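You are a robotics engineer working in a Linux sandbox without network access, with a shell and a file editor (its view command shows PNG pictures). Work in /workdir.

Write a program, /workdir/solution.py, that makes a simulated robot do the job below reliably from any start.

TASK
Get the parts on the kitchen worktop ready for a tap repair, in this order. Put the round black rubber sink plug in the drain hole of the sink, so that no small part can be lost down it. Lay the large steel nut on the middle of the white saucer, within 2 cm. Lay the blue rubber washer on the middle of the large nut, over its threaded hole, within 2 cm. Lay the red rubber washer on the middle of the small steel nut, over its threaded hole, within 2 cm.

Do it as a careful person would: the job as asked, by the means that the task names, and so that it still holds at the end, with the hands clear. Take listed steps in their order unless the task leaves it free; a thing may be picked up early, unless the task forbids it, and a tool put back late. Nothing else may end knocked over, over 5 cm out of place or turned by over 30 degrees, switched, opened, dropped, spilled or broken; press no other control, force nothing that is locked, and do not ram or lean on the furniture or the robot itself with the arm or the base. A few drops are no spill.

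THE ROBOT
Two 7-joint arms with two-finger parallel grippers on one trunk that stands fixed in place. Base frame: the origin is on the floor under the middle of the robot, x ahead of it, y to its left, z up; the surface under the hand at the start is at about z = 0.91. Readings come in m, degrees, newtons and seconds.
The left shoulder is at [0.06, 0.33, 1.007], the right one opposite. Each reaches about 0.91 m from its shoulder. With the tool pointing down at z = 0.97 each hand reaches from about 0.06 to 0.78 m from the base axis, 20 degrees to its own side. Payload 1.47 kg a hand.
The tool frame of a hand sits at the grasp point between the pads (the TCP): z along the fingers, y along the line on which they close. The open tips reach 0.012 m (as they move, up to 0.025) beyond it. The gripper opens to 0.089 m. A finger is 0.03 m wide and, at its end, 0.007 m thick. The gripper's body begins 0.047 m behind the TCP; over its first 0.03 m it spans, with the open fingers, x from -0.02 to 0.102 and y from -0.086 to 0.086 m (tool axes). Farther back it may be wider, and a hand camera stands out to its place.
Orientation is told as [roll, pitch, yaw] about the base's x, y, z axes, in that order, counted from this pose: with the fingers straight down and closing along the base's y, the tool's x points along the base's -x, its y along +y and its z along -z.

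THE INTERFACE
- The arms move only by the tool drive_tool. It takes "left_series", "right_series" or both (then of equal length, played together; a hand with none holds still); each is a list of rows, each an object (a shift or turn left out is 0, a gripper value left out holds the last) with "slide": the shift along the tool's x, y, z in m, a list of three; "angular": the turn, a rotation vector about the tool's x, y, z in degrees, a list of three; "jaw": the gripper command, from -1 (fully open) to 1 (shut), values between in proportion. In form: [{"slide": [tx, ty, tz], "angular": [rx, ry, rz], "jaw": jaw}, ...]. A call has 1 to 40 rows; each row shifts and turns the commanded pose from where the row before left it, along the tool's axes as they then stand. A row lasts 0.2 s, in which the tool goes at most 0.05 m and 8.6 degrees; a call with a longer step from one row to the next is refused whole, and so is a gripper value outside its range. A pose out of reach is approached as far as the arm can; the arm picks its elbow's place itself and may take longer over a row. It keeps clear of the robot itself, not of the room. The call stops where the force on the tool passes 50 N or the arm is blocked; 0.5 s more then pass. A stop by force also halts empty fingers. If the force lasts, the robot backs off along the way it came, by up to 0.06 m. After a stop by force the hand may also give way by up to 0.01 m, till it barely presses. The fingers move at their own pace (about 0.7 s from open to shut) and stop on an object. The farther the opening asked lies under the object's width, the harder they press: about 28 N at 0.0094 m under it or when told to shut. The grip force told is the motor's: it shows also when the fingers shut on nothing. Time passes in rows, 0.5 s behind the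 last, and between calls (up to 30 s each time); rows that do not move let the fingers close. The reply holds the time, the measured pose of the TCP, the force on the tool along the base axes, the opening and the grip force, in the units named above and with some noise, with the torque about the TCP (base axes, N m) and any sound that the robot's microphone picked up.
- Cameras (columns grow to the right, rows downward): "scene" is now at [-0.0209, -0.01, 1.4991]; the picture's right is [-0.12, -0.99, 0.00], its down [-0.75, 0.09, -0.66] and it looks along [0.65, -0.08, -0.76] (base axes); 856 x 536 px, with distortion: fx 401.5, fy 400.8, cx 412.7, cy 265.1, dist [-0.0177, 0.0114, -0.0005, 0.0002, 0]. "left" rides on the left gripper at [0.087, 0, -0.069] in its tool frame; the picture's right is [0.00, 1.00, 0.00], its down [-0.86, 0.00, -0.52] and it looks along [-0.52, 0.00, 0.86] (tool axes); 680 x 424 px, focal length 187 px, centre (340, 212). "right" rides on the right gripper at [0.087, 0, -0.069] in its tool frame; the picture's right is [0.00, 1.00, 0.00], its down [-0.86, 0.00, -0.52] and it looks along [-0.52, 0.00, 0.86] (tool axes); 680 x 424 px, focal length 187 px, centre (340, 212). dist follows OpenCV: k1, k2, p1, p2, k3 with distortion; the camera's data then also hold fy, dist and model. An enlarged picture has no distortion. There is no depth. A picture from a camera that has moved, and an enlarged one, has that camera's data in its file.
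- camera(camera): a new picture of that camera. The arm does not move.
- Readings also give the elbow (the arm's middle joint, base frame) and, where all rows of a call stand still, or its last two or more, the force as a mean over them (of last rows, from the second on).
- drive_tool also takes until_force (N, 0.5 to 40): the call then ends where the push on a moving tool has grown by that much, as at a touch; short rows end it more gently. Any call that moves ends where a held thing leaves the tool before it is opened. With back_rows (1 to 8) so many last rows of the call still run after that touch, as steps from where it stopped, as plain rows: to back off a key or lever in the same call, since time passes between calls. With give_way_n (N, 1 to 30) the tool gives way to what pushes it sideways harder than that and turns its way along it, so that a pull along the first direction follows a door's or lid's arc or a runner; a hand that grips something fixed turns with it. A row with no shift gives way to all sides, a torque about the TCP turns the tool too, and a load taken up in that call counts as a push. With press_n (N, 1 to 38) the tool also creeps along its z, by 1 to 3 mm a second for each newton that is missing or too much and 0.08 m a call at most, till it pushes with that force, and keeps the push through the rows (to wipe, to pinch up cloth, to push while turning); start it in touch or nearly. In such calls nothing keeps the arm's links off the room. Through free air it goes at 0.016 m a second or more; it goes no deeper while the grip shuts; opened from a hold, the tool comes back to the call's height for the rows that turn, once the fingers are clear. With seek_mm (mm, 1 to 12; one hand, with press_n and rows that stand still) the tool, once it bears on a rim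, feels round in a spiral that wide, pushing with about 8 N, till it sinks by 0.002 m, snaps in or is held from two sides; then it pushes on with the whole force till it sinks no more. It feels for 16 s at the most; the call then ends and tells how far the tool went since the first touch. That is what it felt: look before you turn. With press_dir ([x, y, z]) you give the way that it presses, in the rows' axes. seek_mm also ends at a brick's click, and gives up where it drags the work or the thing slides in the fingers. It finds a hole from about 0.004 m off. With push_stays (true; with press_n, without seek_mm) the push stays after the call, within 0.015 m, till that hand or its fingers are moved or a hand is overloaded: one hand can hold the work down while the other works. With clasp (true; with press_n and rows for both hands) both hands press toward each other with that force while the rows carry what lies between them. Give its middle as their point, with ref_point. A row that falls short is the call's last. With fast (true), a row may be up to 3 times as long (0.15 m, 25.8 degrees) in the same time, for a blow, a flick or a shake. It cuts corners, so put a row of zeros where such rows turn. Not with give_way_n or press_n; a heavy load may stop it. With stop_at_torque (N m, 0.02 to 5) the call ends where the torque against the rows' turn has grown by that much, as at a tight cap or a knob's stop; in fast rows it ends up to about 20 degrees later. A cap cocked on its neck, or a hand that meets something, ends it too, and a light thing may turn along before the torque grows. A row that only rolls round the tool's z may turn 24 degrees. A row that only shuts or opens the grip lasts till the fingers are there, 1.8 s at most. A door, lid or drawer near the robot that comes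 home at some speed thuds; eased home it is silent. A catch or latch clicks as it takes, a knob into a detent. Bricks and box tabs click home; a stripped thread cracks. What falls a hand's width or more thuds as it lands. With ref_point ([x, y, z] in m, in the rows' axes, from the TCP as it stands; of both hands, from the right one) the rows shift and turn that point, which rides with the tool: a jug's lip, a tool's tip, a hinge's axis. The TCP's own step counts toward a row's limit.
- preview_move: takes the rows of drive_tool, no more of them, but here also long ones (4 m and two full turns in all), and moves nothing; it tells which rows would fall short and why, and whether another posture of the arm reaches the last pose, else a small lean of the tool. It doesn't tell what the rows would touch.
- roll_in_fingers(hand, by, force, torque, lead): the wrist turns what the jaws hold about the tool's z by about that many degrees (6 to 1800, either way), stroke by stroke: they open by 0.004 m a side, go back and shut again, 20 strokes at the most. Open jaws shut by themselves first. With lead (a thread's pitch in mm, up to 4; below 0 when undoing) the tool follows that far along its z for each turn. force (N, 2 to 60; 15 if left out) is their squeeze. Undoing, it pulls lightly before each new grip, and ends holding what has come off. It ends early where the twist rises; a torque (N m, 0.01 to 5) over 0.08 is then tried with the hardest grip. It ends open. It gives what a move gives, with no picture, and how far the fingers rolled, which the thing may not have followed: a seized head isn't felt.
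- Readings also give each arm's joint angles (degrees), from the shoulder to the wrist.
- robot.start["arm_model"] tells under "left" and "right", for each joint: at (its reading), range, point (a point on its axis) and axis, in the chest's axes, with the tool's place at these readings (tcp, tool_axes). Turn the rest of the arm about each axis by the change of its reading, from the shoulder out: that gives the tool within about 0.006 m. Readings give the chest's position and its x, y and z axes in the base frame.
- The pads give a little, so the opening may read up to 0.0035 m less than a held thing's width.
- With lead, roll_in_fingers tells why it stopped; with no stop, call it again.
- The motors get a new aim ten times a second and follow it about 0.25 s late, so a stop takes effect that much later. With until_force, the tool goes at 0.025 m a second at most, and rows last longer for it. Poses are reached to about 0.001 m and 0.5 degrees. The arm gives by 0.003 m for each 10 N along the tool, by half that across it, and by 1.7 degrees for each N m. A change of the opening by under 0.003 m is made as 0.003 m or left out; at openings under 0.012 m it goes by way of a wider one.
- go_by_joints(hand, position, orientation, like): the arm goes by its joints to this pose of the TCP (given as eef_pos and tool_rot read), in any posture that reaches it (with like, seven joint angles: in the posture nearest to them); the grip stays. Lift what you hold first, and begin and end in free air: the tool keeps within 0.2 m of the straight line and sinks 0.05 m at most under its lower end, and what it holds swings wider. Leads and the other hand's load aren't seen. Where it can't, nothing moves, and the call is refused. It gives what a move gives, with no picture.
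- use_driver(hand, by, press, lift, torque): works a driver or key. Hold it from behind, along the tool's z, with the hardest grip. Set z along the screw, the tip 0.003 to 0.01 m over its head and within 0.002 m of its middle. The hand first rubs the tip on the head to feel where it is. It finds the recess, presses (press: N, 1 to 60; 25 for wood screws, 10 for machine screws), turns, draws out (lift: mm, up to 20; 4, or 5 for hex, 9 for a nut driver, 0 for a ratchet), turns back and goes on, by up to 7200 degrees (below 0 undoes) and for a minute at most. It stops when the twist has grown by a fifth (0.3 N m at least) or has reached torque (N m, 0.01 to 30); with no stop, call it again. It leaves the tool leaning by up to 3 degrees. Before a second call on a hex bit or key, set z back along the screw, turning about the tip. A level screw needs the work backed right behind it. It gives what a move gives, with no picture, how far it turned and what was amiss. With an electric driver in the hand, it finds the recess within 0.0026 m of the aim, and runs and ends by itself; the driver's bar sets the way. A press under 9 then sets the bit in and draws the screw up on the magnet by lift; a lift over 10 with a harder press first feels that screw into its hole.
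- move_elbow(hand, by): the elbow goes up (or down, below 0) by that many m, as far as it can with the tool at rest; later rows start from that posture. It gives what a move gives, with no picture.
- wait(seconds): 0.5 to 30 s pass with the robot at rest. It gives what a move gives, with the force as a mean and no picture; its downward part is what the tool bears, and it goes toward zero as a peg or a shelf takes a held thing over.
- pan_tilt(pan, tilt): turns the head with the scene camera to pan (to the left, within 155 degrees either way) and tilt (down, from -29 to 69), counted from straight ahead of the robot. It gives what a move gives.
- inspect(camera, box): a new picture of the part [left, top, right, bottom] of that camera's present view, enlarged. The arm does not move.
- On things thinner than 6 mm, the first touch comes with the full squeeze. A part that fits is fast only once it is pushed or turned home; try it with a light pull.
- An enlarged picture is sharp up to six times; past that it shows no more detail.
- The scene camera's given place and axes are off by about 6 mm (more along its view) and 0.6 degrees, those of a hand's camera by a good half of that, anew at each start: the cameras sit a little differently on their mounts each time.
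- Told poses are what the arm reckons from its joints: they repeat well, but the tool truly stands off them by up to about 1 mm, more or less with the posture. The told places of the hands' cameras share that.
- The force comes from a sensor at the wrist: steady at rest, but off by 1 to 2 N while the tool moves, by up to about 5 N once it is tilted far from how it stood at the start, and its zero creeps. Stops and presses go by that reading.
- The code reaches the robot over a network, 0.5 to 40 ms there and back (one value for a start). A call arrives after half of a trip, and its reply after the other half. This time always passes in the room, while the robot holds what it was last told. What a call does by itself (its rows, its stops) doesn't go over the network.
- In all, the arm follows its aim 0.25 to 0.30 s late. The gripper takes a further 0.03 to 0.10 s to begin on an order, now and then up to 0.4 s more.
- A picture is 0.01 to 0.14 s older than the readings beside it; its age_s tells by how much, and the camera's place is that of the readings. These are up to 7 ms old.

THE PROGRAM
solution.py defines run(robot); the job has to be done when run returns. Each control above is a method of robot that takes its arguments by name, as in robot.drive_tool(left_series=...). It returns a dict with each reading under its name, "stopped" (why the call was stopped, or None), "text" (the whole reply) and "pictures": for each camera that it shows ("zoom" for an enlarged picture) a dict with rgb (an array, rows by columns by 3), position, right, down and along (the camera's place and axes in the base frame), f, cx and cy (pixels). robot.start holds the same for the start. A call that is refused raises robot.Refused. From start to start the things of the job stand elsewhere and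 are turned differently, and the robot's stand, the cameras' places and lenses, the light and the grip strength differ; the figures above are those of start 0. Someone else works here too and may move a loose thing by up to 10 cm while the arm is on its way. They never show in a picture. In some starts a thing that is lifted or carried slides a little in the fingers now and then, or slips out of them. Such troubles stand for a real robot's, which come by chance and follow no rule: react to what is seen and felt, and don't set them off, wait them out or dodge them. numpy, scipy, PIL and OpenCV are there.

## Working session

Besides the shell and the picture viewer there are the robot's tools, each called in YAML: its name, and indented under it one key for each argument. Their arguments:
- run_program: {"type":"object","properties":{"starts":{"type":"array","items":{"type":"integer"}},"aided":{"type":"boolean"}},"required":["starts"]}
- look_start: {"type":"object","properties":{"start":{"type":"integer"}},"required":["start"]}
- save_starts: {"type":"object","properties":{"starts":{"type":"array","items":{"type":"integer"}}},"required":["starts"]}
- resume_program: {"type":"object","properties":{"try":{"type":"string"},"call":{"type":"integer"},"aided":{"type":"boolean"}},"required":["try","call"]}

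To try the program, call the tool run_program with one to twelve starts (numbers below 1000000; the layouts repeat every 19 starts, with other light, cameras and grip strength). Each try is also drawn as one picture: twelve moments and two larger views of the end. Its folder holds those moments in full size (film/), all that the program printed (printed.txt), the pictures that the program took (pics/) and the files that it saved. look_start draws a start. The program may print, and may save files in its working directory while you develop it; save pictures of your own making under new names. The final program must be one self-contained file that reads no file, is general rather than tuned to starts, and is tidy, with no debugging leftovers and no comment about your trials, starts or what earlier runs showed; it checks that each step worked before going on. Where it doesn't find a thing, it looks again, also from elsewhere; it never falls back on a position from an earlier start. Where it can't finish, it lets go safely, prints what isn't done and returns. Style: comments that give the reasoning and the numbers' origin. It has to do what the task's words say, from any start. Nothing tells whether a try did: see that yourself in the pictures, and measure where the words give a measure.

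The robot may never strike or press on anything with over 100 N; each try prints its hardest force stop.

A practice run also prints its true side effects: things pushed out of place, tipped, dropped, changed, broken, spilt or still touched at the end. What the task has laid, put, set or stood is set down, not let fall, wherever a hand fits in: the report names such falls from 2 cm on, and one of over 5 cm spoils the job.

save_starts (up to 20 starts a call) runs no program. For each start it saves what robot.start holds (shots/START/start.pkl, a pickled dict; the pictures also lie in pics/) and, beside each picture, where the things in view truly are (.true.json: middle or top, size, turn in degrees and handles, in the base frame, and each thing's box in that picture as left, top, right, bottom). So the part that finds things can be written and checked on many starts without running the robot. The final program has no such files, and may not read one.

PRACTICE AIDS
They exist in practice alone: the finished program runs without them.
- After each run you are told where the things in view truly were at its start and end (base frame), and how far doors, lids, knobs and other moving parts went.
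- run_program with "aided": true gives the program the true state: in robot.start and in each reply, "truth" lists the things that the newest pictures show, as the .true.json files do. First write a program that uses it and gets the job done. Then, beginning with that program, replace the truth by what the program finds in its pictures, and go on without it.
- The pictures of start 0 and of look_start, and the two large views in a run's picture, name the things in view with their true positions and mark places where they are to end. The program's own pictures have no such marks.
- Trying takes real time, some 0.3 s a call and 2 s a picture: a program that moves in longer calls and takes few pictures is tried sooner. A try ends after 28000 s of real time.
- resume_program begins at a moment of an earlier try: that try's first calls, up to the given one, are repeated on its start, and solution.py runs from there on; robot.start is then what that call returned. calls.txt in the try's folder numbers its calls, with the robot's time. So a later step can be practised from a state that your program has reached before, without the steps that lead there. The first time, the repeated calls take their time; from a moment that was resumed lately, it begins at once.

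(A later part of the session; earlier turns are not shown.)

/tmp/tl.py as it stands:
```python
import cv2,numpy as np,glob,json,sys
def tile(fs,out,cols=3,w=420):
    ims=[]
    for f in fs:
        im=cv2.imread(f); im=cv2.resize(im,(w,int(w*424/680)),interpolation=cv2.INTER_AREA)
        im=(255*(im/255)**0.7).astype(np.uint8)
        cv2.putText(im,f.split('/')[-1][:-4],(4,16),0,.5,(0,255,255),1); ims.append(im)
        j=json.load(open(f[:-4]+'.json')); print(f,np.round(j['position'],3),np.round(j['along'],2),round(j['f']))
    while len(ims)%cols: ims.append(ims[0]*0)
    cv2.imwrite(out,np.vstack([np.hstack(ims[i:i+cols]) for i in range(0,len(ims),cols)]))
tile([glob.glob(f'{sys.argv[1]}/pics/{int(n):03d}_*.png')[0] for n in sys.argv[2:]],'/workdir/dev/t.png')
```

View /workdir/dev/t.png

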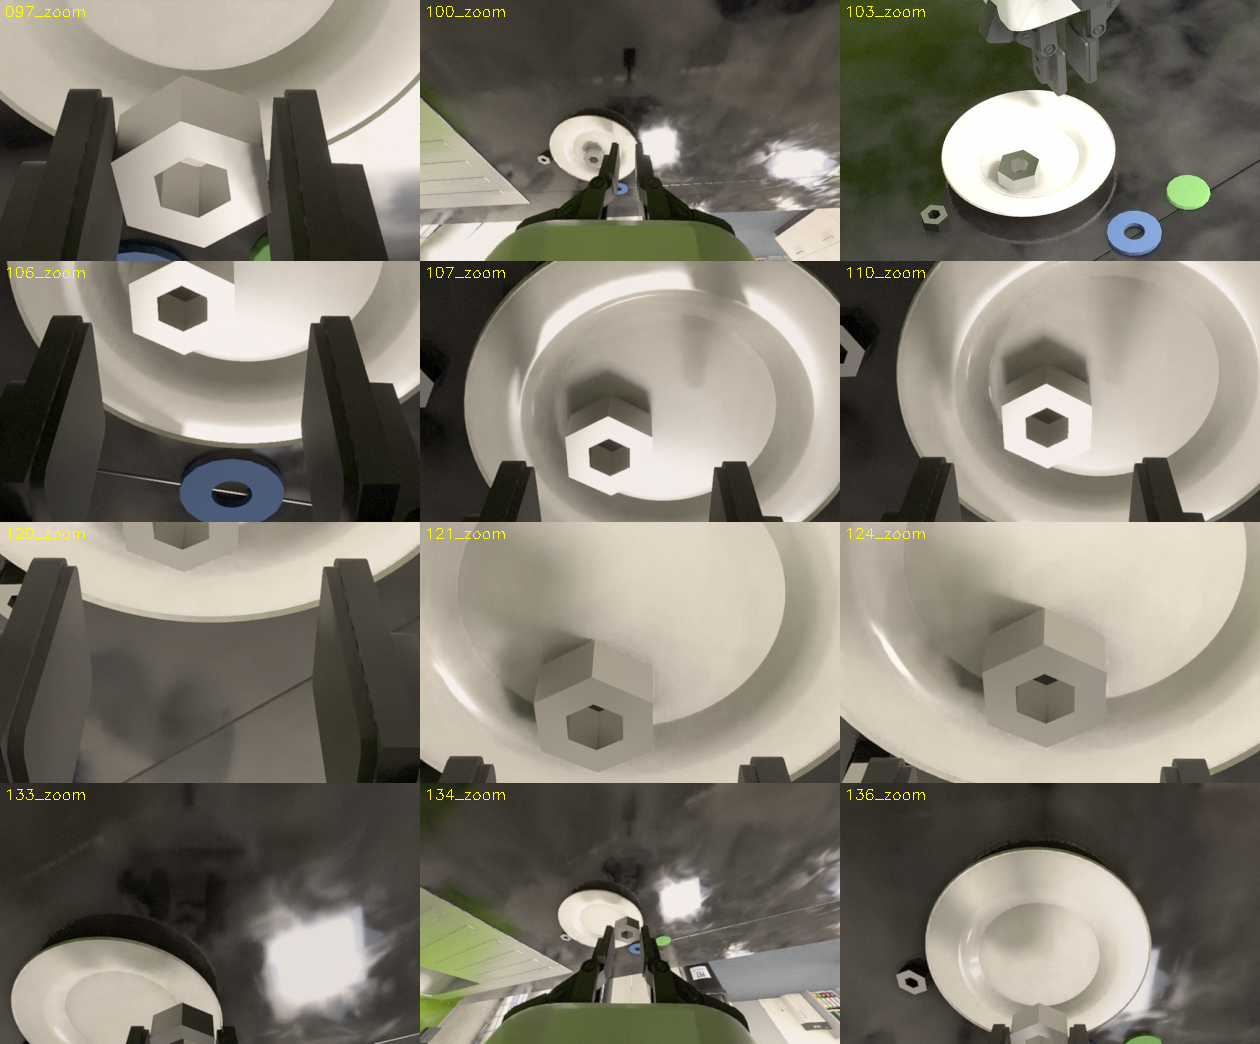

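```bash
cd /workdir; cat src/60_job.py
```

```text
# --------------------------------------------------------------------------------------------------
# The job
# --------------------------------------------------------------------------------------------------

SINK_RANGE = np.array([0.55, 0.3]), 0.9         # middle and reach of where a sink could be worked at
PATCHES = (                                     # of the counter, from the drain; the likeliest first
    (-0.13, -0.65), (-0.13, -0.92), (0.07, -0.37), (0.2, -0.25), (0.14, -0.76),
    (0.2, -0.44), (-0.15, -0.35), (0.0, 0.0), (-0.13, -1.15),
)
PATCH_REACH = 0.17
MOVED_BY = 0.13                                 # someone may move a thing by 0.1; the rest is margin
FREE_SPOTS = [(x, y) for x in (-0.14, -0.06) for y in (-0.26, -0.34, -0.42, -0.58, -0.66, -0.74, -0.82)]
ATTEMPTS = 10                                   # for one step
TURNED_OVER = -40 * DEG                         # tilted back any further, the camera meets the worktop
PLUG_PUSH = 12                                  # N, with which the plug is pressed on to the drain

Hold = namedtuple("Hold", "hand kind tilt foot")    # the foot is in the tool's axes


class Job:
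    def __init__(self, robot):
        self.robot = robot
        self.readings = dict(robot.start)
        self.scene = robot.start["pictures"]["scene"]       # the head's present view
        self.kitchen = Kitchen()
        self.hands = left, right = [Hand(robot, self.readings, name, self.kitchen) for name in HANDS]
        left.other, right.other = right, left
        self.known = {}         # kind: its latest sighting
        self.lost = {}          # kind: where it was last, if it has been moved and is not yet laid
        self.mistaken = []      # (kind, foot) that a close look did not bear out
        self.missed = []        # (foot, heading) where a grasp, or the look before it, failed
        self.relayed = set()    # kinds that were set aside, as their grasp did not fit at the seat
        self.done = []          # the steps
        self.held = None        # a Hold while something is in the fingers

    # Taking pictures ------------------------------------------------------------------------------

    def enlarge(self, camera, view, point, reach):
        """An enlarged picture of what lies within reach of the point in the camera's present view."""
        rows, columns = view["rgb"].shape[:2]
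        u, v = project(view, point + reach * np.array([(1, 0, 0), (-1, 0, 0), (0, 1, 0), (0, -1, 0)]))
        share = np.clip(max(np.ptp(u) / columns, np.ptp(v) / rows), 1 / 6, 1)
        left = np.clip((u.min() + u.max() - share * columns) / 2, 0, (1 - share) * columns)
        top = np.clip((v.min() + v.max() - share * rows) / 2, 0, (1 - share) * rows)
        box = [int(edge) for edge in (left, top, left + share * columns, top + share * rows)]
        return self.robot.inspect(camera=camera, box=box)["pictures"]["zoom"]

    def hand_view(self, hand, point, reach):
        x, y, z = hand.axes.T
        cos, sin = np.cos(CAMERA_SQUINT), np.sin(CAMERA_SQUINT)
        view = {**self.robot.start["pictures"][hand.name], "position": hand.eye,
                "right": y, "down": -cos * x - sin * z, "along": cos * z - sin * x}
        picture = self.enlarge(hand.name, view, point, reach)
        return {**picture, "position": picture["position"] + hand.axes @ hand.camera_error}

    def calibrate(self, hand):
        """Place a hand's camera by its empty fingers, unless they have been seen against a bright ground."""
        if hand.camera_fit < 0.6:
            picture = self.hand_view(hand, hand.position + 0.015 * hand.axes[:, 2], 0.035)
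            error, fit = camera_error(picture, hand.position, hand.axes, hand.opening)
            if fit > hand.camera_fit:
                hand.camera_error, hand.camera_fit = hand.camera_error + error, fit

    def turn_head(self, point):
        x, y, z = point - self.robot.start["pictures"]["scene"]["position"]
        self.robot.pan_tilt(pan=float(np.arctan2(y, x) / DEG),
                            tilt=float(min(np.arctan2(-z, np.hypot(x, y)) / DEG, 69)))
        self.scene = self.robot.camera(camera="scene")["pictures"]["scene"]
        return self.scene

    def head_view(self, point, reach):
        """An enlarged picture from the head, which turns only if the point is far off its axis."""
        offset = point - self.scene["position"]
        if offset @ self.scene["along"] < np.cos(20 * DEG) * np.linalg.norm(offset):
            self.turn_head(point)
        return self.enlarge("scene", self.scene, point, reach)

    def go_and_see(self, point, swing=0):
        """Take a hand to where its camera has the point in sight, swung round it from straight behind."""
        poses = np.array([[*point, heading * DEG, tilt * DEG, 0] for heading in range(0, 360, 20)
                          for tilt in (0, 20, 40, 55)] * 2)
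        axes = tool_axes(poses)
        # The line of sight passes 20 degrees above the fingers, through the free half of the picture.
        sight = axes @ (-np.sin(10 * DEG), 0, np.cos(10 * DEG))
        eyes = point - np.repeat((0.3, 0.22), len(poses) // 2)[:, None] * sight
        poses[:, :3] = eyes - axes @ CAMERA_IN_TOOL
        merits = []
        for hand in self.hands:
            x, y, _ = point - hand.arm.shoulder
            liking = (0.05 * self.kitchen.share_in_sight(eyes, point) - 0.005 * poses[:, 4]
                      + 0.008 * np.cos(poses[:, 3] - np.arctan2(y, x) - swing * DEG)
                      - 0.03 * np.hypot(x, y) - 0.012 * hand.parked)
            merits.append(merit(hand.planner(alone=True).rate(poses[:, None]), liking))
        hand, merits = max(zip(self.hands, merits), key=lambda pair: pair[1].max())
        hand.other.park()
        hand.travel(poses[:, None], merits)
        return hand

    def views(self, places, reach):
        """Pictures of these places: first those that need no arm to move, then from several sides."""
        for place in places:
            for hand in self.hands:
                if not hand.parked and np.linalg.norm(hand.position - place) < 0.2:
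                    yield self.hand_view(hand, place, reach), place
            yield self.head_view(place, reach), place
        for swing in (0, 70, -70):
            for place in places:
                with suppress(Setback):
                    yield self.hand_view(self.go_and_see(place, swing), place, reach), place
            self.mistaken.clear()

    # Keeping track of the things ------------------------------------------------------------------

    def on_surface(self, xy):
        return np.array([*xy[:2], self.kitchen.surface(xy)])

    def ground(self, kind, points):
        """Height of what is under these points; a thing that is carried may get on to the saucer or a nut."""
        height = self.kitchen.surface(points)
        for other, sighting in self.known.items():
            if kind.grasp and other.top and other is not kind:
                distance = np.linalg.norm(points[..., :2] - sighting.foot[:2], axis=-1)
                height = np.maximum(height, sighting.foot[2] + np.interp(distance, *other.top, right=-1))
        return height

    def settle(self, kind, eye, guess):
        """The guess, moved along the line of sight till it comes to rest; if askew, on its lowest edge."""
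        ray = guess.foot - eye
        heights = np.arange(BASIN_Z, min(eye[2], WORKTOP_Z + 0.04), 0.0005)[::-1]
        feet = guess.foot + np.outer(heights - guess.foot[2], ray / ray[2])
        edge = kind.radius * guess.axes @ np.cross(guess.lean, UP) / (guess.tilt + 1e-9)
        rest = self.ground(kind, feet + edge) - edge[2]
        if guess.tilt < ASKEW:
            rest = np.maximum(rest, self.ground(kind, feet))
        return replace(guess, foot=feet[np.argmax(heights < rest + 0.0003)])

    def doubt(self, kind, sighting):
        """A thing comes to rest as low as it can; a lean that would hold it higher is unlikely."""
        if kind is TIPPED_PLUG:                 # face on it looks alike at many leans, so the last one stays
            return 0.15 * np.linalg.norm(sighting.lean - self.known.get(kind, sighting).lean)
        leans = np.vstack([sighting.lean, leans_round(kind, np.zeros(3), 10 * DEG, 5)])
        underside = np.vstack([polygon(share * kind.radius, 16) for share in (0.4, 0.65, 0.9)])
        offsets = underside @ Rotation.from_rotvec(leans).as_matrix().swapaxes(1, 2)[:, :2]
        heights = (self.ground(kind, sighting.foot + offsets) - offsets[..., 2]).max(1)
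        return 0.22 * (heights[0] - heights.min()) / kind.radius

    def sight(self, picture, kind, around, reach):
        """Look for a resting thing in a picture. One that has been handled may lie askew."""
        settle = partial(self.settle, kind, picture["position"])
        if kind is STANDING_NUT:
            return spot_standing_nut(picture, around, reach, settle)
        askew = kind is TIPPED_PLUG or kind.grasp and kind in self.lost
        sighting = spot(picture, kind, around, reach, settle, partial(self.doubt, kind) if askew else None)
        # Seen at a slant, the end of a standing nut looks just like the top of a lying one.
        suspect = sighting and askew and kind is LARGE_NUT
        return None if suspect and self.sight(picture, STANDING_NUT, sighting.foot, 0.02) else sighting

    def scan(self, picture, around, reach, kinds):
        """Note those of these things that a picture shows, but no part of the robot that looks like one."""
        body = np.vstack([hand.balls() for hand in self.hands])
        eye = np.array(picture["position"])
        for kind in kinds:
            sighting = self.sight(picture, kind, around, reach)
            if sighting is None or any(other is kind and np.linalg.norm(foot - sighting.foot) < 0.02
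                                       for other, foot in self.mistaken):
                continue
            start = eye + 0.04 * (sighting.foot - eye) / np.linalg.norm(sighting.foot - eye)
            if (from_line(body[:, :3], start, sighting.foot) > body[:, 3]).all():
                self.known[kind] = sighting

    def lying_about(self):
        """The loose things that are neither held nor laid where they belong."""
        laid = [step.kind for step in self.done]
        return [kind for kind in LOOSE if kind not in laid and not (self.held and self.held.kind is kind)]

    def find(self, kind):
        """The thing's sighting; if there is none, it is searched for, first round where it was last."""
            places = [self.on_surface(self.kitchen.origin[:2] + patch) for patch in PATCHES]
            if kind in self.lost:
                last = self.on_surface(self.lost[kind])
                places = [last] + sorted(places, key=lambda place: np.linalg.norm(place - last))
            elif kind is PLUG:
                places.sort(key=lambda place: place[2] != SHEET_Z)
            for picture, place in self.views(places, PATCH_REACH):
                self.scan(picture, place, PATCH_REACH, [k for k in self.lying_about() if k not in self.known])
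                if kind in WASHERS and kind in self.lost and kind not in self.known:
                    with reported():
                        self.check_on_edge(picture, kind, place)
                if kind in self.known:
                    break
                if kind in TIPPED and kind in self.lost:
                    self.scan(picture, place, PATCH_REACH, [TIPPED[kind]])
                    if TIPPED[kind] in self.known:
                        raise Setback(f"the {kind.name} has tipped over")
            else:
                raise NotFound(f"the {kind.name} was not found")
        return self.known[kind]

    def forget(self, kind, place):
        """Note that a thing is somewhere round this place, which undoes the step that laid it."""
        self.known.pop(kind, None)
        self.lost[kind] = place
        self.done = [step for step in self.done if step.kind is not kind]

    def look_closely(self, hand, kind):
        """Renew the sightings of a thing under the hand and of its neighbours, and return its own."""
        around = self.known[kind].foot
        picture = self.hand_view(hand, around, max(0.05, kind.radius + 0.02))
        sighting = (self.sight(picture, kind, around, 0.03)
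                    or self.sight(self.hand_view(hand, around, 0.2), kind, around, MOVED_BY))
        if sighting is None:
            self.mistaken.append((kind, around))
            self.forget(kind, around)
            raise Setback(f"the {kind.name} is not where it was seen")
        self.known[kind] = sighting
        self.scan(picture, self.on_surface(around), 0.06, [k for k in self.lying_about() if k is not kind])
        return sighting

    def look_at_held(self):
        """See where the thing is in the fingers, as it may have slid; its size tells its distance."""
        hand, kind, _, foot = self.held
        around = hand.position + hand.axes @ foot
        picture = self.hand_view(hand, around, kind.radius + 0.015)
        sighting = spot(picture, kind, around, 0.018, leeway=0.11)
        if sighting is not None:
            seen = picture["position"] + (sighting.foot - picture["position"]) / sighting.size
            self.held = self.held._replace(foot=(seen - hand.position) @ hand.axes)

    # Picking up -----------------------------------------------------------------------------------

    def rate(self, planner, kind, place, stances, held=None):
        """Room of approaches to a place, with the furniture and with the things that lie beside it."""
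        options = approaches(kind, place, stances, held)
        neighbours = [(other, sighting) for other, sighting in self.known.items() if other is not kind
                      and sighting.foot[2] + other.height > place.foot[2] - 0.002
                      and np.linalg.norm(sighting.foot[:2] - place.foot[:2]) > other.radius]
        beside = finger_room(options[:, -1], kind.grasp.opening, neighbours)
        # Brushing past a loose thing is bad, but no reason to give up.
        return np.minimum(planner.rate(options), np.maximum(beside, LEAST_ROOM + 0.001 * np.exp(beside)))

    def held_up(self, kind, stances):
        """By what share of a thing's height the sink's sheet, the saucer or a nut may hold the tips up."""
        tips = fingertips(approaches(kind, self.known[kind], stances)[:, -1], kind.grasp)
        ground = self.ground(kind, tips + np.insert(polygon(0.002, 6), 2, 0, axis=1)[:, None, None]).max(0)
        return np.maximum(ground - tips[..., 2] + kind.grasp.gap, 0).max(1) / kind.height

    @staticmethod
    def ease(hand, foot, stances):
        """Liking for headings that keep the wrist unwound, and for few turns of it."""
        x, y, _ = foot - hand.arm.shoulder
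        return 0.002 * np.cos(stances[:, 0] - np.arctan2(y, x)) + 0.001 * np.cos(stances[:, 0] - hand.pose[3])

    def grasps(self, hand, kind, seat):
        """Stances in which a hand might take a thing, and their merits."""
< truncated lines 256-387 >
... self.known and self.off_middle(LARGE_NUT, SAUCER) < inner:      # it gets pushed too
            self.look_closely(self.go_and_see(middle), LARGE_NUT)

    def check_on_edge(self, picture, kind, around):
        """A washer that fell may stand on its edge. If a picture suggests so, look at it from above."""
        streak = spot_on_edge(picture, kind, around, PATCH_REACH)
        if streak is not None:
            around = self.on_surface(streak.foot)
            hand = self.go_and_see(around)
            picture = self.hand_view(hand, around, 0.06)
            self.scan(picture, around, 0.04, [kind])
            streak = spot_on_edge(picture, kind, around, 0.05)
            if kind not in self.known and streak is not None:
                self.tip_over(hand, kind, streak)

    def tip_over(self, hand, kind, washer):
        """Push a standing washer over with the shut fingers, to its freer side."""
        axis = washer.axes[:, 2]
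        headings = np.arctan2(axis[1], axis[0]) + np.arange(0, 360, 90) * DEG
        options, liking = [], []
        for way, heading, tilt in product((axis, -axis), headings, np.arange(-24, 37, 12) * DEG):
            tips = washer.foot + np.outer((-0.026, 0.003), way)
            swept = np.linspace(*tips, 5)[:, None] + np.insert(polygon(FINGER_WIDTH / 2), 2, 0, axis=1)
            # Pushed high up, it topples before it slides; the tips have to pass over saucer and nuts.
            tips[:, 2] = max(self.ground(kind, washer.foot) + 1.4 * kind.radius,
                             self.ground(kind, swept).max() + 0.002 + FINGER_WIDTH / 2 * abs(np.sin(tilt)))
            poses = np.column_stack([tips, [(heading, tilt, 0)] * 2])
            start, end = shifted(poses, -tip_length(0) * tool_axes(poses)[..., 2])
            options.append([shifted(start, HOVER * UP), start, end, shifted(end, HOVER * UP)])
            landing = washer.foot + np.outer((1, 2, 3), kind.radius * way)
            liking.append(-np.mean(self.ground(kind, landing) + 0.1 * self.fall(landing)) - 0.02 * abs(tilt))
        options = np.array(options)
        hand.set_opening(0)
        best = hand.travel(options, merit(hand.planner().rate(options), liking, TIGHT_ROOM))
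        for pose in options[best, 1:]:
            hand.go(pose)
        self.known[kind] = Sighting(washer.foot)
        self.look_closely(hand, kind)

    def take_up(self, hand, kind, stance):
        """Note that the hand holds the thing, which from now on counts as a part of it."""
        tilt, foot, place = stance[0, 1], foot_in_tool(kind, stance)[0], self.known.pop(kind).foot
        if kind is TIPPED_PLUG:
            tilt, foot = TURNED_OVER, foot - 0.025 * upright(TURNED_OVER)       # the bottom of its rim
        elif kind is STANDING_NUT:
            # Turned by 60 degrees or more, it falls flat when it is let go, and about 0.007 further on.
            turned = max(tilt - 70 * DEG, min(LARGE_NUT.grasp.tilts) * DEG)
            foot = foot + (kind.height / 2 + 0.007) * upright(tilt) - 0.013 * upright(turned)
            kind, tilt = LARGE_NUT, turned
        self.held = Hold(hand, kind, tilt, foot)
        self.forget(kind, place)
        ring = np.insert(polygon(kind.radius - 0.009, 8), 2, 0.01, axis=1)
        centres = foot + ring @ tool_axes(np.array([0, 0, 0, 0, tilt, 0]))
        hand.load = np.insert(centres, 3, 0.008, axis=1)

    # Laying down ----------------------------------------------------------------------------------

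    def fall(self, points):
        """How far a thing might fall from these points. The saucer, hard to pick from, counts as deep."""
        depth = self.kitchen.fall(points)
        if SAUCER in self.known:
            distance = np.linalg.norm(points[..., :2] - self.known[SAUCER].foot[:2], axis=-1)
            depth += np.interp(distance - SAUCER.radius, (0.02, 0.04), (0.15, 0))
        return depth

    def carry_to(self, seat, aside):
        """Bring the held thing over a seat; return the stance, or None if this grasp does not fit there."""
        hand, kind, tilt, foot = self.held
        stances = all_stances(np.arange(0, 360, 6), [tilt / DEG])
        options = approaches(kind, seat, stances, foot)
        # Hovering a little short of the seat, if there is room, lets the camera see it past the held thing.
        options[:, 0, :2] -= aside * np.column_stack([np.cos(stances[:, 0]), np.sin(stances[:, 0])])
        planner = hand.planner(kind.grasp.opening, alone=True)
        room = np.minimum(self.rate(planner, kind, seat, stances, foot), planner.rate(options[:, :1]))
        merits = merit(room, self.ease(hand, seat.foot, stances))
        try:
            return stances[[hand.travel(options, merits, self.fall)]]
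        except NoWay:
            return self.carry_to(seat, 0) if aside else None

    def line_up(self, target):
        """Hover by the target, till two looks in a row agree; return the stance as carry_to does."""
        if target is DRAIN:                     # it cannot have moved since the survey
            return self.carry_to(self.seat(target), 0)
        aim = None
        for _ in range(6):
            seat = self.seat(target)
            arriving = aim is None or np.linalg.norm(seat.foot - aim.foot) > 0.012
            if arriving:
                aim, stance = seat, self.carry_to(seat, 0.022)
                if stance is None:
                    return None
            self.look_closely(self.held.hand, target)
            if not arriving and np.linalg.norm(self.seat(target).foot - seat.foot) < 0.002:
                return stance
        raise Setback(f"the hand could not be lined up with the {target.name}")

    def lower(self, seat, stance, push=0):
        """Set the held thing down on a seat by touch, let go, and rise to where the camera sees it."""
        hand, kind, _, foot = self.held
        supposed = approaches(kind, seat, stance, foot)[0, -1]
        self.look_at_held()
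        hover, halfway, near, down = approaches(kind, seat, stance, self.held.foot)[0]
        hand.go(halfway)
        hand.go(near)
        # Feeling ends short of the worktop, 0.008 lower, in case the small nut has just been moved away.
        touched = hand.feel_down(near[2] - min(down[2], supposed[2]) + 0.005)
        if touched and hand.holding:
            if push:
                hand.feel_down(0.008, push)
            hand.set_opening(kind.grasp.opening)
            self.known[kind] = replace(seat, turn=stance[0, 0] + 90 * DEG)
        if hand.holding:                        # it may sit higher than it seemed: feel deeper next time
            self.held = self.held._replace(foot=(seat.foot - hand.position) @ hand.axes)
        else:
            self.let_go()
        hand.go(near)
        hand.go(hover)
            raise Setback(f"the {kind.name} did not come to rest where it was lowered")

    def let_go(self):
        hand, kind, _, _ = self.held
        self.held, hand.load = None, hand.load[:0]
        self.lost[kind] = hand.position

    def set_aside(self, toward):
        """Put the held thing on the free spot nearest to a point, where it is easy to take again."""
        spots = [self.on_surface(self.kitchen.origin[:2] + spot) for spot in FREE_SPOTS]
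        for foot in sorted(spots, key=lambda spot: np.linalg.norm(spot - toward)):
            if all(np.linalg.norm(foot - s.foot) > k.radius + 0.05 for k, s in self.known.items()):
                stance = self.carry_to(Sighting(foot), 0)
                if stance is not None:
                    return self.lower(Sighting(foot), stance)
        raise Setback(f"there is no free spot for the {self.held.kind.name}")

    def turn_over(self):
        """Stand the tipped plug on its rim, leaning so far the other way that it comes to lie flat.

        Where the basin is too narrow for a steep grasp, it takes a second go, on the open worktop.
        """
        plug = self.known[TIPPED_PLUG]
        for way in (1, -1):                     # from above, it looks alike leaning either way
            with reported():
                self.known[TIPPED_PLUG] = replace(plug, lean=way * plug.lean)
                self.pick(TIPPED_PLUG, self.seat(DRAIN))
                break
        self.known.pop(TIPPED_PLUG, None)
        self.forget(PLUG, plug.foot)
        if self.held:
            self.set_aside(self.held.hand.position)
            self.forget(PLUG, self.known.pop(TIPPED_PLUG).foot)

    def seat(self, target):
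        return Sighting(self.find(target).foot + np.interp(0, *target.top) * UP)

    def off_middle(self, kind, target):
        return np.linalg.norm(self.known[kind].foot[:2] - self.known[target].foot[:2])

    def lay(self, step):
        """Try one step. It may end with the thing set aside for a better grasp."""
        kind, target, tolerance = step
        if TIPPED_PLUG in self.known:
            return self.turn_over()
        if not self.held:
            self.pick(STANDING_NUT if STANDING_NUT in self.known else kind, self.seat(target))
        hand, stance = self.held.hand, self.line_up(target)
        if stance is None:
            self.relayed.add(kind)
            return self.set_aside(self.seat(target).foot)
        if target is LARGE_NUT and SAUCER in self.known and self.off_middle(target, SAUCER) > 0.014:
            self.forget(target, self.known[target].foot)
            raise Setback("the large nut has left the middle of the saucer")
        self.lower(self.seat(target), stance, PLUG_PUSH if kind is PLUG else 0)
        if target is SAUCER:                    # a nut is now hidden, but was felt
            self.look_closely(hand, target)
        if self.look_closely(hand, kind).tilt > ASKEW:
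            raise Setback(f"the {kind.name} lies askew on the {target.name}")
        if target is DRAIN:
            drain = self.known[DRAIN]
            self.known[DRAIN] = spot_flange(self.hand_view(hand, drain.foot, 0.06), drain, self.known[PLUG])
        off = self.off_middle(kind, target)
        if off > tolerance:
            raise Setback(f"the {kind.name} lies {off:.3f} m off the middle of the {target.name}")
        self.done.append(step)
        del self.lost[kind]
        print(f"The {kind.name} is on the {target.name}, {off:.3f} m from its middle.")

    def review(self):
        """Look at the saucer once more, as what was laid on it may have been shifted since."""
        for picture, _ in self.views([self.known[SAUCER].foot], PATCH_REACH):
            saucer, nut, washer = (spot(picture, kind, self.known[kind].foot, MOVED_BY)
                                   for kind in (SAUCER, LARGE_NUT, BLUE_WASHER))
            # A washer that had slid off the nut would lie at least 0.019 from the middle.
            if saucer and washer and np.linalg.norm(washer.foot[:2] - saucer.foot[:2]) < 0.015:
                return
        if nut or washer:                       # a nut that does not show is under the washer
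            self.known[LARGE_NUT].foot[:2] = (nut or washer).foot[:2]
        self.forget(BLUE_WASHER, self.known[BLUE_WASHER].foot)
        raise Setback("the things on the saucer have shifted")

    # The course of the work -----------------------------------------------------------------------

    def locate_sink(self):
        """The drain's x and y to about 0.015, from all three cameras; in doubt, the head looks round."""
        pictures = [self.robot.camera(camera=name)["pictures"][name] for name in HANDS]
        guesses = [spot_sink([*pictures, self.scene], *SINK_RANGE)]
        for y in (0.9, 0.3, -0.3):
            if max(guesses)[0] < 1.15:          # a sink in plain sight leads by about 1.3
                view = self.turn_head(np.array([SINK_RANGE[0][0], y, SHEET_Z]))
                guesses.append(spot_sink([*pictures, view], *SINK_RANGE))
        return max(guesses)[1]

    def survey(self):
        """Place the kitchen to about 0.002 by a close look at the drain, as the hands pass near the tap."""
        self.kitchen.origin[:2] = self.locate_sink()
        for hand in sorted(self.hands, key=lambda hand: hand.side * hand.position[1]):
            hand.park()
        guess = self.kitchen.origin + BASIN_Z * UP
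        for swing in (0, -60, 60):
            hand = self.go_and_see(guess, swing)
            hand.set_opening(PLUG.grasp.opening)
            self.calibrate(hand)
            drain = spot(self.hand_view(hand, guess, 0.1), DRAIN, guess, 0.07)
            if drain is not None:
                self.known[DRAIN], self.kitchen.origin[:2] = drain, drain.foot[:2]
                self.kitchen.surveyed = True
                return
        raise NotFound("the drain was not found")

    def put_down(self, keep_for=None):
        """After a setback: note that the held thing fell, or set it down unless its way is clear."""
        if self.held and self.held.hand.holding and not (keep_for and keep_for.kind is self.held.kind
                                                         and keep_for.target in self.known):
            with reported():
                self.set_aside(self.held.hand.position)
        if self.held and not self.held.hand.holding:
            self.let_go()

    def next_step(self):
        return next((step for step in STEPS if step not in self.done), None)

    def work(self):
        attempts = Counter()
        while (step := self.next_step()) and attempts[step] < ATTEMPTS:
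            attempts[step] += 1
            try:
                if not self.kitchen.surveyed:
                    self.survey()
                self.lay(step)
                if not self.next_step():
                    self.review()
            except (Setback, self.robot.Refused) as why:
                print(f"Setback: {why}.")
                # A search goes over the whole counter, so one more of them is enough.
                attempts[step] += 3 * isinstance(why, NotFound)
                if isinstance(why, Blocked):    # from where it stands, the hand would try the same way again
                    self.withdraw()
                self.put_down(keep_for=self.next_step())

    def withdraw(self):
        """Leave nothing in the fingers, and take the hands clear."""
        self.put_down()
        if self.held:
            hand = self.held.hand
            with reported():
                hand.feel_down(hand.position[2] - self.kitchen.surface(hand.position))
                hand.set_opening(self.held.kind.grasp.opening)
                self.let_go()
                hand.go(shifted(hand.aim, HOVER * UP))
        for hand in self.hands:
            with reported():
                hand.park()

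    def finish(self):
        self.withdraw()
        for step in STEPS:
            if step not in self.done:
                print(f"Not done: the {step.kind.name} is not on the {step.target.name}.")


def run(robot):
    job = Job(robot)
    try:
        job.work()
    finally:
        job.finish()
```

```bash
cd /workdir; sed -n 255,390p src/60_job.py; sed -n 78,125p runs/056_start306/calls.txt | cut -c1-220
```

```text
        """Stances in which a hand might take a thing, and their merits."""
        grasp, thing = kind.grasp, self.known[kind]
        planner = hand.planner(grasp.opening, alone=True)
        at_seat = self.rate(planner, kind, seat, all_stances(HEADINGS, grasp.tilts))
        at_seat = at_seat.reshape(len(grasp.tilts), -1).max(1)

        def judge(stances):
            room = self.rate(planner, kind, thing, stances)
            later = np.interp(stances[:, 1] / DEG, grasp.tilts, at_seat)
            # A grasp that does not fit at the seat costs a stop on the way and a second grasp.
            cost = np.where(later >= 1.5 * LEAST_ROOM, 0.4 * (AMPLE_ROOM - later), 0.012)
            if kind in self.relayed:            # for the second one, room at the seat is worth any tilt
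                cost -= 4 * np.maximum(later, 0)
            cost += np.abs(stances[:, 1:]) @ (grasp.tilt_cost, 0.02, 0.003)
            hover = approaches(kind, thing, stances)[:, 0]
            eyes = hover[:, :3] + tool_axes(hover) @ CAMERA_IN_TOOL
            cost += 0.03 * (1 - self.kitchen.share_in_sight(eyes, thing.foot)) + 0.004 * hand.parked
            # Seen across the saucer's rim, a thing beside it is hidden or seems to lie on it.
            sight = thing.foot + np.multiply.outer((0.05, 0.09, 0.13), eyes - thing.foot)
            cost += 0.02 * (self.ground(kind, sight) > sight[..., 2]).any(0)
            # A look from under 50 degrees tells poorly how far off the thing lies.
            steep = (eyes - thing.foot)[:, 2] / np.linalg.norm(eyes - thing.foot, axis=1)
            cost += 0.03 * np.maximum(np.sin(50 * DEG) - steep, 0) + 0.06 * self.held_up(kind, stances)
            for foot, heading in self.missed:
                if np.linalg.norm(foot - thing.foot) < 0.01:
                    cost += 0.01 * np.cos(stances[:, 0] - heading) ** 8
            # The less room there is, the more it alone counts.
            return room, (self.ease(hand, thing.foot, stances) - cost) * np.maximum(room / AMPLE_ROOM, 0.2)

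        stances = squared(kind, thing, all_stances(HEADINGS, grasp.tilts, grasp.rolls, grasp.shares))
        stances = np.unique(stances.round(6), axis=0)
        room, liking = judge(stances)
        # In a tight place the room is in a narrow range, which is sought round the best stances so far.
        limits = [(end(grasp.tilts) * DEG, end(grasp.rolls) * DEG, end(-0.6, 0.6)) for end in (min, max)]
        for spread in (1, 0.6, 0.3) if kind is PLUG and room.max() > -0.03 else ():
            best = stances[np.argsort(room + liking)[-10:]].repeat(20, axis=0)
            more = RANDOM.normal(best, spread * np.array([0.15, 0.1, 0.1, 0.5]))
            more[:, 1:] = np.clip(more[:, 1:], *limits)
            stances = np.vstack([stances, more])
            room, liking = np.hstack([(room, liking), judge(more)])
        return stances, merit(room, liking, TIGHT_ROOM)

    def hover_over(self, kind, seat):
        """Bring open fingers over a thing, till two looks in a row agree; return the hand and its stance."""
        for choosy in (True, True, False, False):
            thing = self.find(kind)
            hand, stances, merits = max(((hand, *self.grasps(hand, kind, seat)) for hand in self.hands),
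                                        key=lambda choice: choice[2].max())
            hand.other.park()
            hand.set_opening(kind.grasp.opening)
            try:
                stance = stances[[hand.travel(approaches(kind, thing, stances), merits)]]
            except NoWay:
                # Seen from afar, it may be 0.02 off, and so seem to lie in a tighter place than it does.
                hand.park()
                self.look_closely(self.go_and_see(thing.foot), kind)
                continue
            # A new sighting may call for another stance, but the going to and fro has to end.
            room = self.rate(hand.planner(), kind, thing, stance)[0] if choosy else TIGHT_ROOM
            least = min(LEAST_ROOM, room - 0.001)
            most = self.held_up(kind, stance)[0] + (0.4 if choosy else np.inf)
            self.calibrate(hand)
            for look in range(3):
                try:
                    before, thing = thing, self.look_closely(hand, kind)
                except Setback:
                    self.missed.append((thing.foot, stance[0, 0]))
                    raise
                stance, shift = squared(kind, thing, stance), np.linalg.norm(thing.foot - before.foot)
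                if (shift > 0.025 or self.rate(hand.planner(), kind, thing, stance)[0] < least
                        or self.held_up(kind, stance)[0] > most):
                    break
                if look and shift < 0.003:
                    return hand, stance
                hand.go(approaches(kind, thing, stance)[0, 0])
        raise Setback(f"no hand could be lined up with the {kind.name}")

    def pick(self, kind, seat):
        grasp = kind.grasp
        hand, stance = self.hover_over(kind, seat)
        if self.on_slope(kind):
            self.sweep_in(hand, kind)
            hand, stance = self.hover_over(kind, seat)
        hover, _, near, _ = approaches(kind, self.known[kind], stance)[0]
        hand.go(near)
        # Beside a washer that lies on a nut the fingertips touch nothing, and stop 0.004 under it.
        bottom = near[2] - FEEL - grasp.gap - 0.004
        hand.feel_down(near[2] - bottom)
        if grasp.narrowed:
            hand.set_opening(grasp.narrowed)
            hand.feel_down(hand.aim[2] - bottom)
        if grasp.gap:
            hand.go(shifted(hand.aim, grasp.gap * UP))
        hand.set_opening(grasp.width - grasp.squeeze)
        if hand.holding and abs(hand.opening - grasp.width) < 0.005:
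            self.take_up(hand, kind, stance)
        else:
            hand.set_opening(grasp.opening)
        hand.go(near)
        hand.go(hover)
        if not self.held:
            self.missed.append((self.known[kind].foot, stance[0, 0]))
            raise Setback(f"the fingers missed the {kind.name}")

    def on_slope(self, kind):
        """Whether a washer lies snug on the saucer's slope, where the fingertips cannot get at its edge."""
        if kind not in WASHERS or SAUCER not in self.known:
            return False
        distance, height = self.off_middle(kind, SAUCER), (self.known[kind].foot - self.known[SAUCER].foot)[2]
        return (0.027 < distance < SAUCER.radius                            # too far out for its floor
                and height < np.interp(distance, *SAUCER.top) + 0.005)      # and not propped on the nut

    def sweep_in(self, hand, kind):
        """Push a washer down the slope to the saucer's floor, with a corner of the shut fingers."""
        middle, distance = self.known[SAUCER].foot, self.off_middle(kind, SAUCER)
        outward = (self.known[kind].foot - middle) * (1, 1, 0) / distance
        (_, inner, outer), (_, low, high) = SAUCER.top
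        slope = (high - low) / (outer - inner)
        # The corner runs 0.001 over the slope, and the rest of the fingertips is raised off it.
        ends = np.array([[distance + kind.radius + 0.008], [inner - 0.001]])
        corners = middle + ends * outward + (low + 0.001 + slope * (ends - inner)) * UP
        options = []
        for way in (1, -1):
            angles = np.arctan2(way * outward[1], way * outward[0]), way * (np.arctan(slope) + 5 * DEG), 0
            poses = np.column_stack([corners, [angles] * 2])
            poses[:, :3] -= tool_axes(poses) @ (-way * FINGER_WIDTH / 2, 0, tip_length(0))
            options.append([shifted(poses[0], 0.025 * UP), *poses, shifted(poses[1], HOVER * UP)])
        options = np.array(options)
        hand.set_opening(0)
        for pose in options[hand.travel(options, merit(hand.planner().rate(options), 0, TIGHT_ROOM)), 1:]:
            hand.go(pose)
        self.known[kind] = Sighting(corners[1] - kind.radius * outward)
        if LARGE_NUT in self.known and self.off_middle(LARGE_NUT, SAUCER) < inner:      # it gets pushed too
            self.look_closely(self.go_and_see(middle), LARGE_NUT)

    def check_on_edge(self, picture, kind, around):
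78 132.9 s drive_tool
79 132.9 s inspect
80 133.2 s inspect
81 133.5 s inspect
82 136.2 s drive_tool
83 136.2 s inspect
84 141.3 s pan_tilt
85 141.3 s camera
86 141.4 s inspect
87 146.4 s drive_tool
88 147.8 s drive_tool
89 147.8 s inspect
90 148.2 s inspect
91 152.1 s drive_tool
92 152.1 s inspect
93 156.8 s drive_tool
94 157.9 s drive_tool
95 158.6 s drive_tool
96 159.5 s drive_tool
97 160.5 s drive_tool
98 161.2 s drive_tool
99 163.1 s drive_tool
100 165.4 s drive_tool
101 165.4 s inspect
102 165.7 s inspect
103 170.2 s drive_tool
104 170.2 s inspect
105 175.4 s drive_tool
106 176.8 s drive_tool
107 177.5 s drive_tool
108 178.9 s drive_tool
109 179.6 s drive_tool
110 181.5 s drive_tool
111 182.9 s drive_tool
112 182.9 s inspect
113 182.9 s inspect
114 184.4 s drive_tool
115 184.4 s inspect
116 184.7 s inspect
117 184.9 s inspect
118 187.1 s drive_tool
119 188.1 s drive_tool
120 190.1 s drive_tool
121 191.1 s drive_tool
122 192.2 s drive_tool
123 193.8 s drive_tool
124 193.8 s inspect
125 196.6 s inspect
```

```bash
cd /workdir; python3 /tmp/tl.py runs/056_start315 111 112; ls runs/056_start315/pics | tail -60 | head -40; cat runs/056_start315/printed.txt
```

```text
runs/056_start315/pics/111_zoom.png [0.597 0.316 0.94 ] [-0.08 -0.07 -0.99] 1003
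runs/056_start315/pics/112_zoom.png [0.597 0.316 0.94 ] [-0.08 -0.07 -0.99] 841
067_zoom.json
067_zoom.png
079_zoom.json
079_zoom.png
088_zoom.json
088_zoom.png
091_zoom.json
091_zoom.png
101_zoom.json
101_zoom.png
111_zoom.json
111_zoom.png
112_zoom.json
112_zoom.png
118_zoom.json
118_zoom.png
120_zoom.json
120_zoom.png
129_zoom.json
129_zoom.png
131_zoom.json
131_zoom.png
132_zoom.json
132_zoom.png
133_zoom.json
133_zoom.png
141_zoom.json
141_zoom.png
142_zoom.json
142_zoom.png
146_zoom.json
146_zoom.png
148_zoom.json
148_zoom.png
150_zoom.json
150_zoom.png
160_zoom.json
160_zoom.png
161_zoom.json
161_zoom.png
The sink plug is on the drain, 0.002 m from its middle.
The large nut is on the saucer, 0.001 m from its middle.
The blue washer is on the large nut, 0.001 m from its middle.
The red washer is on the small nut, 0.002 m from its middle.
```

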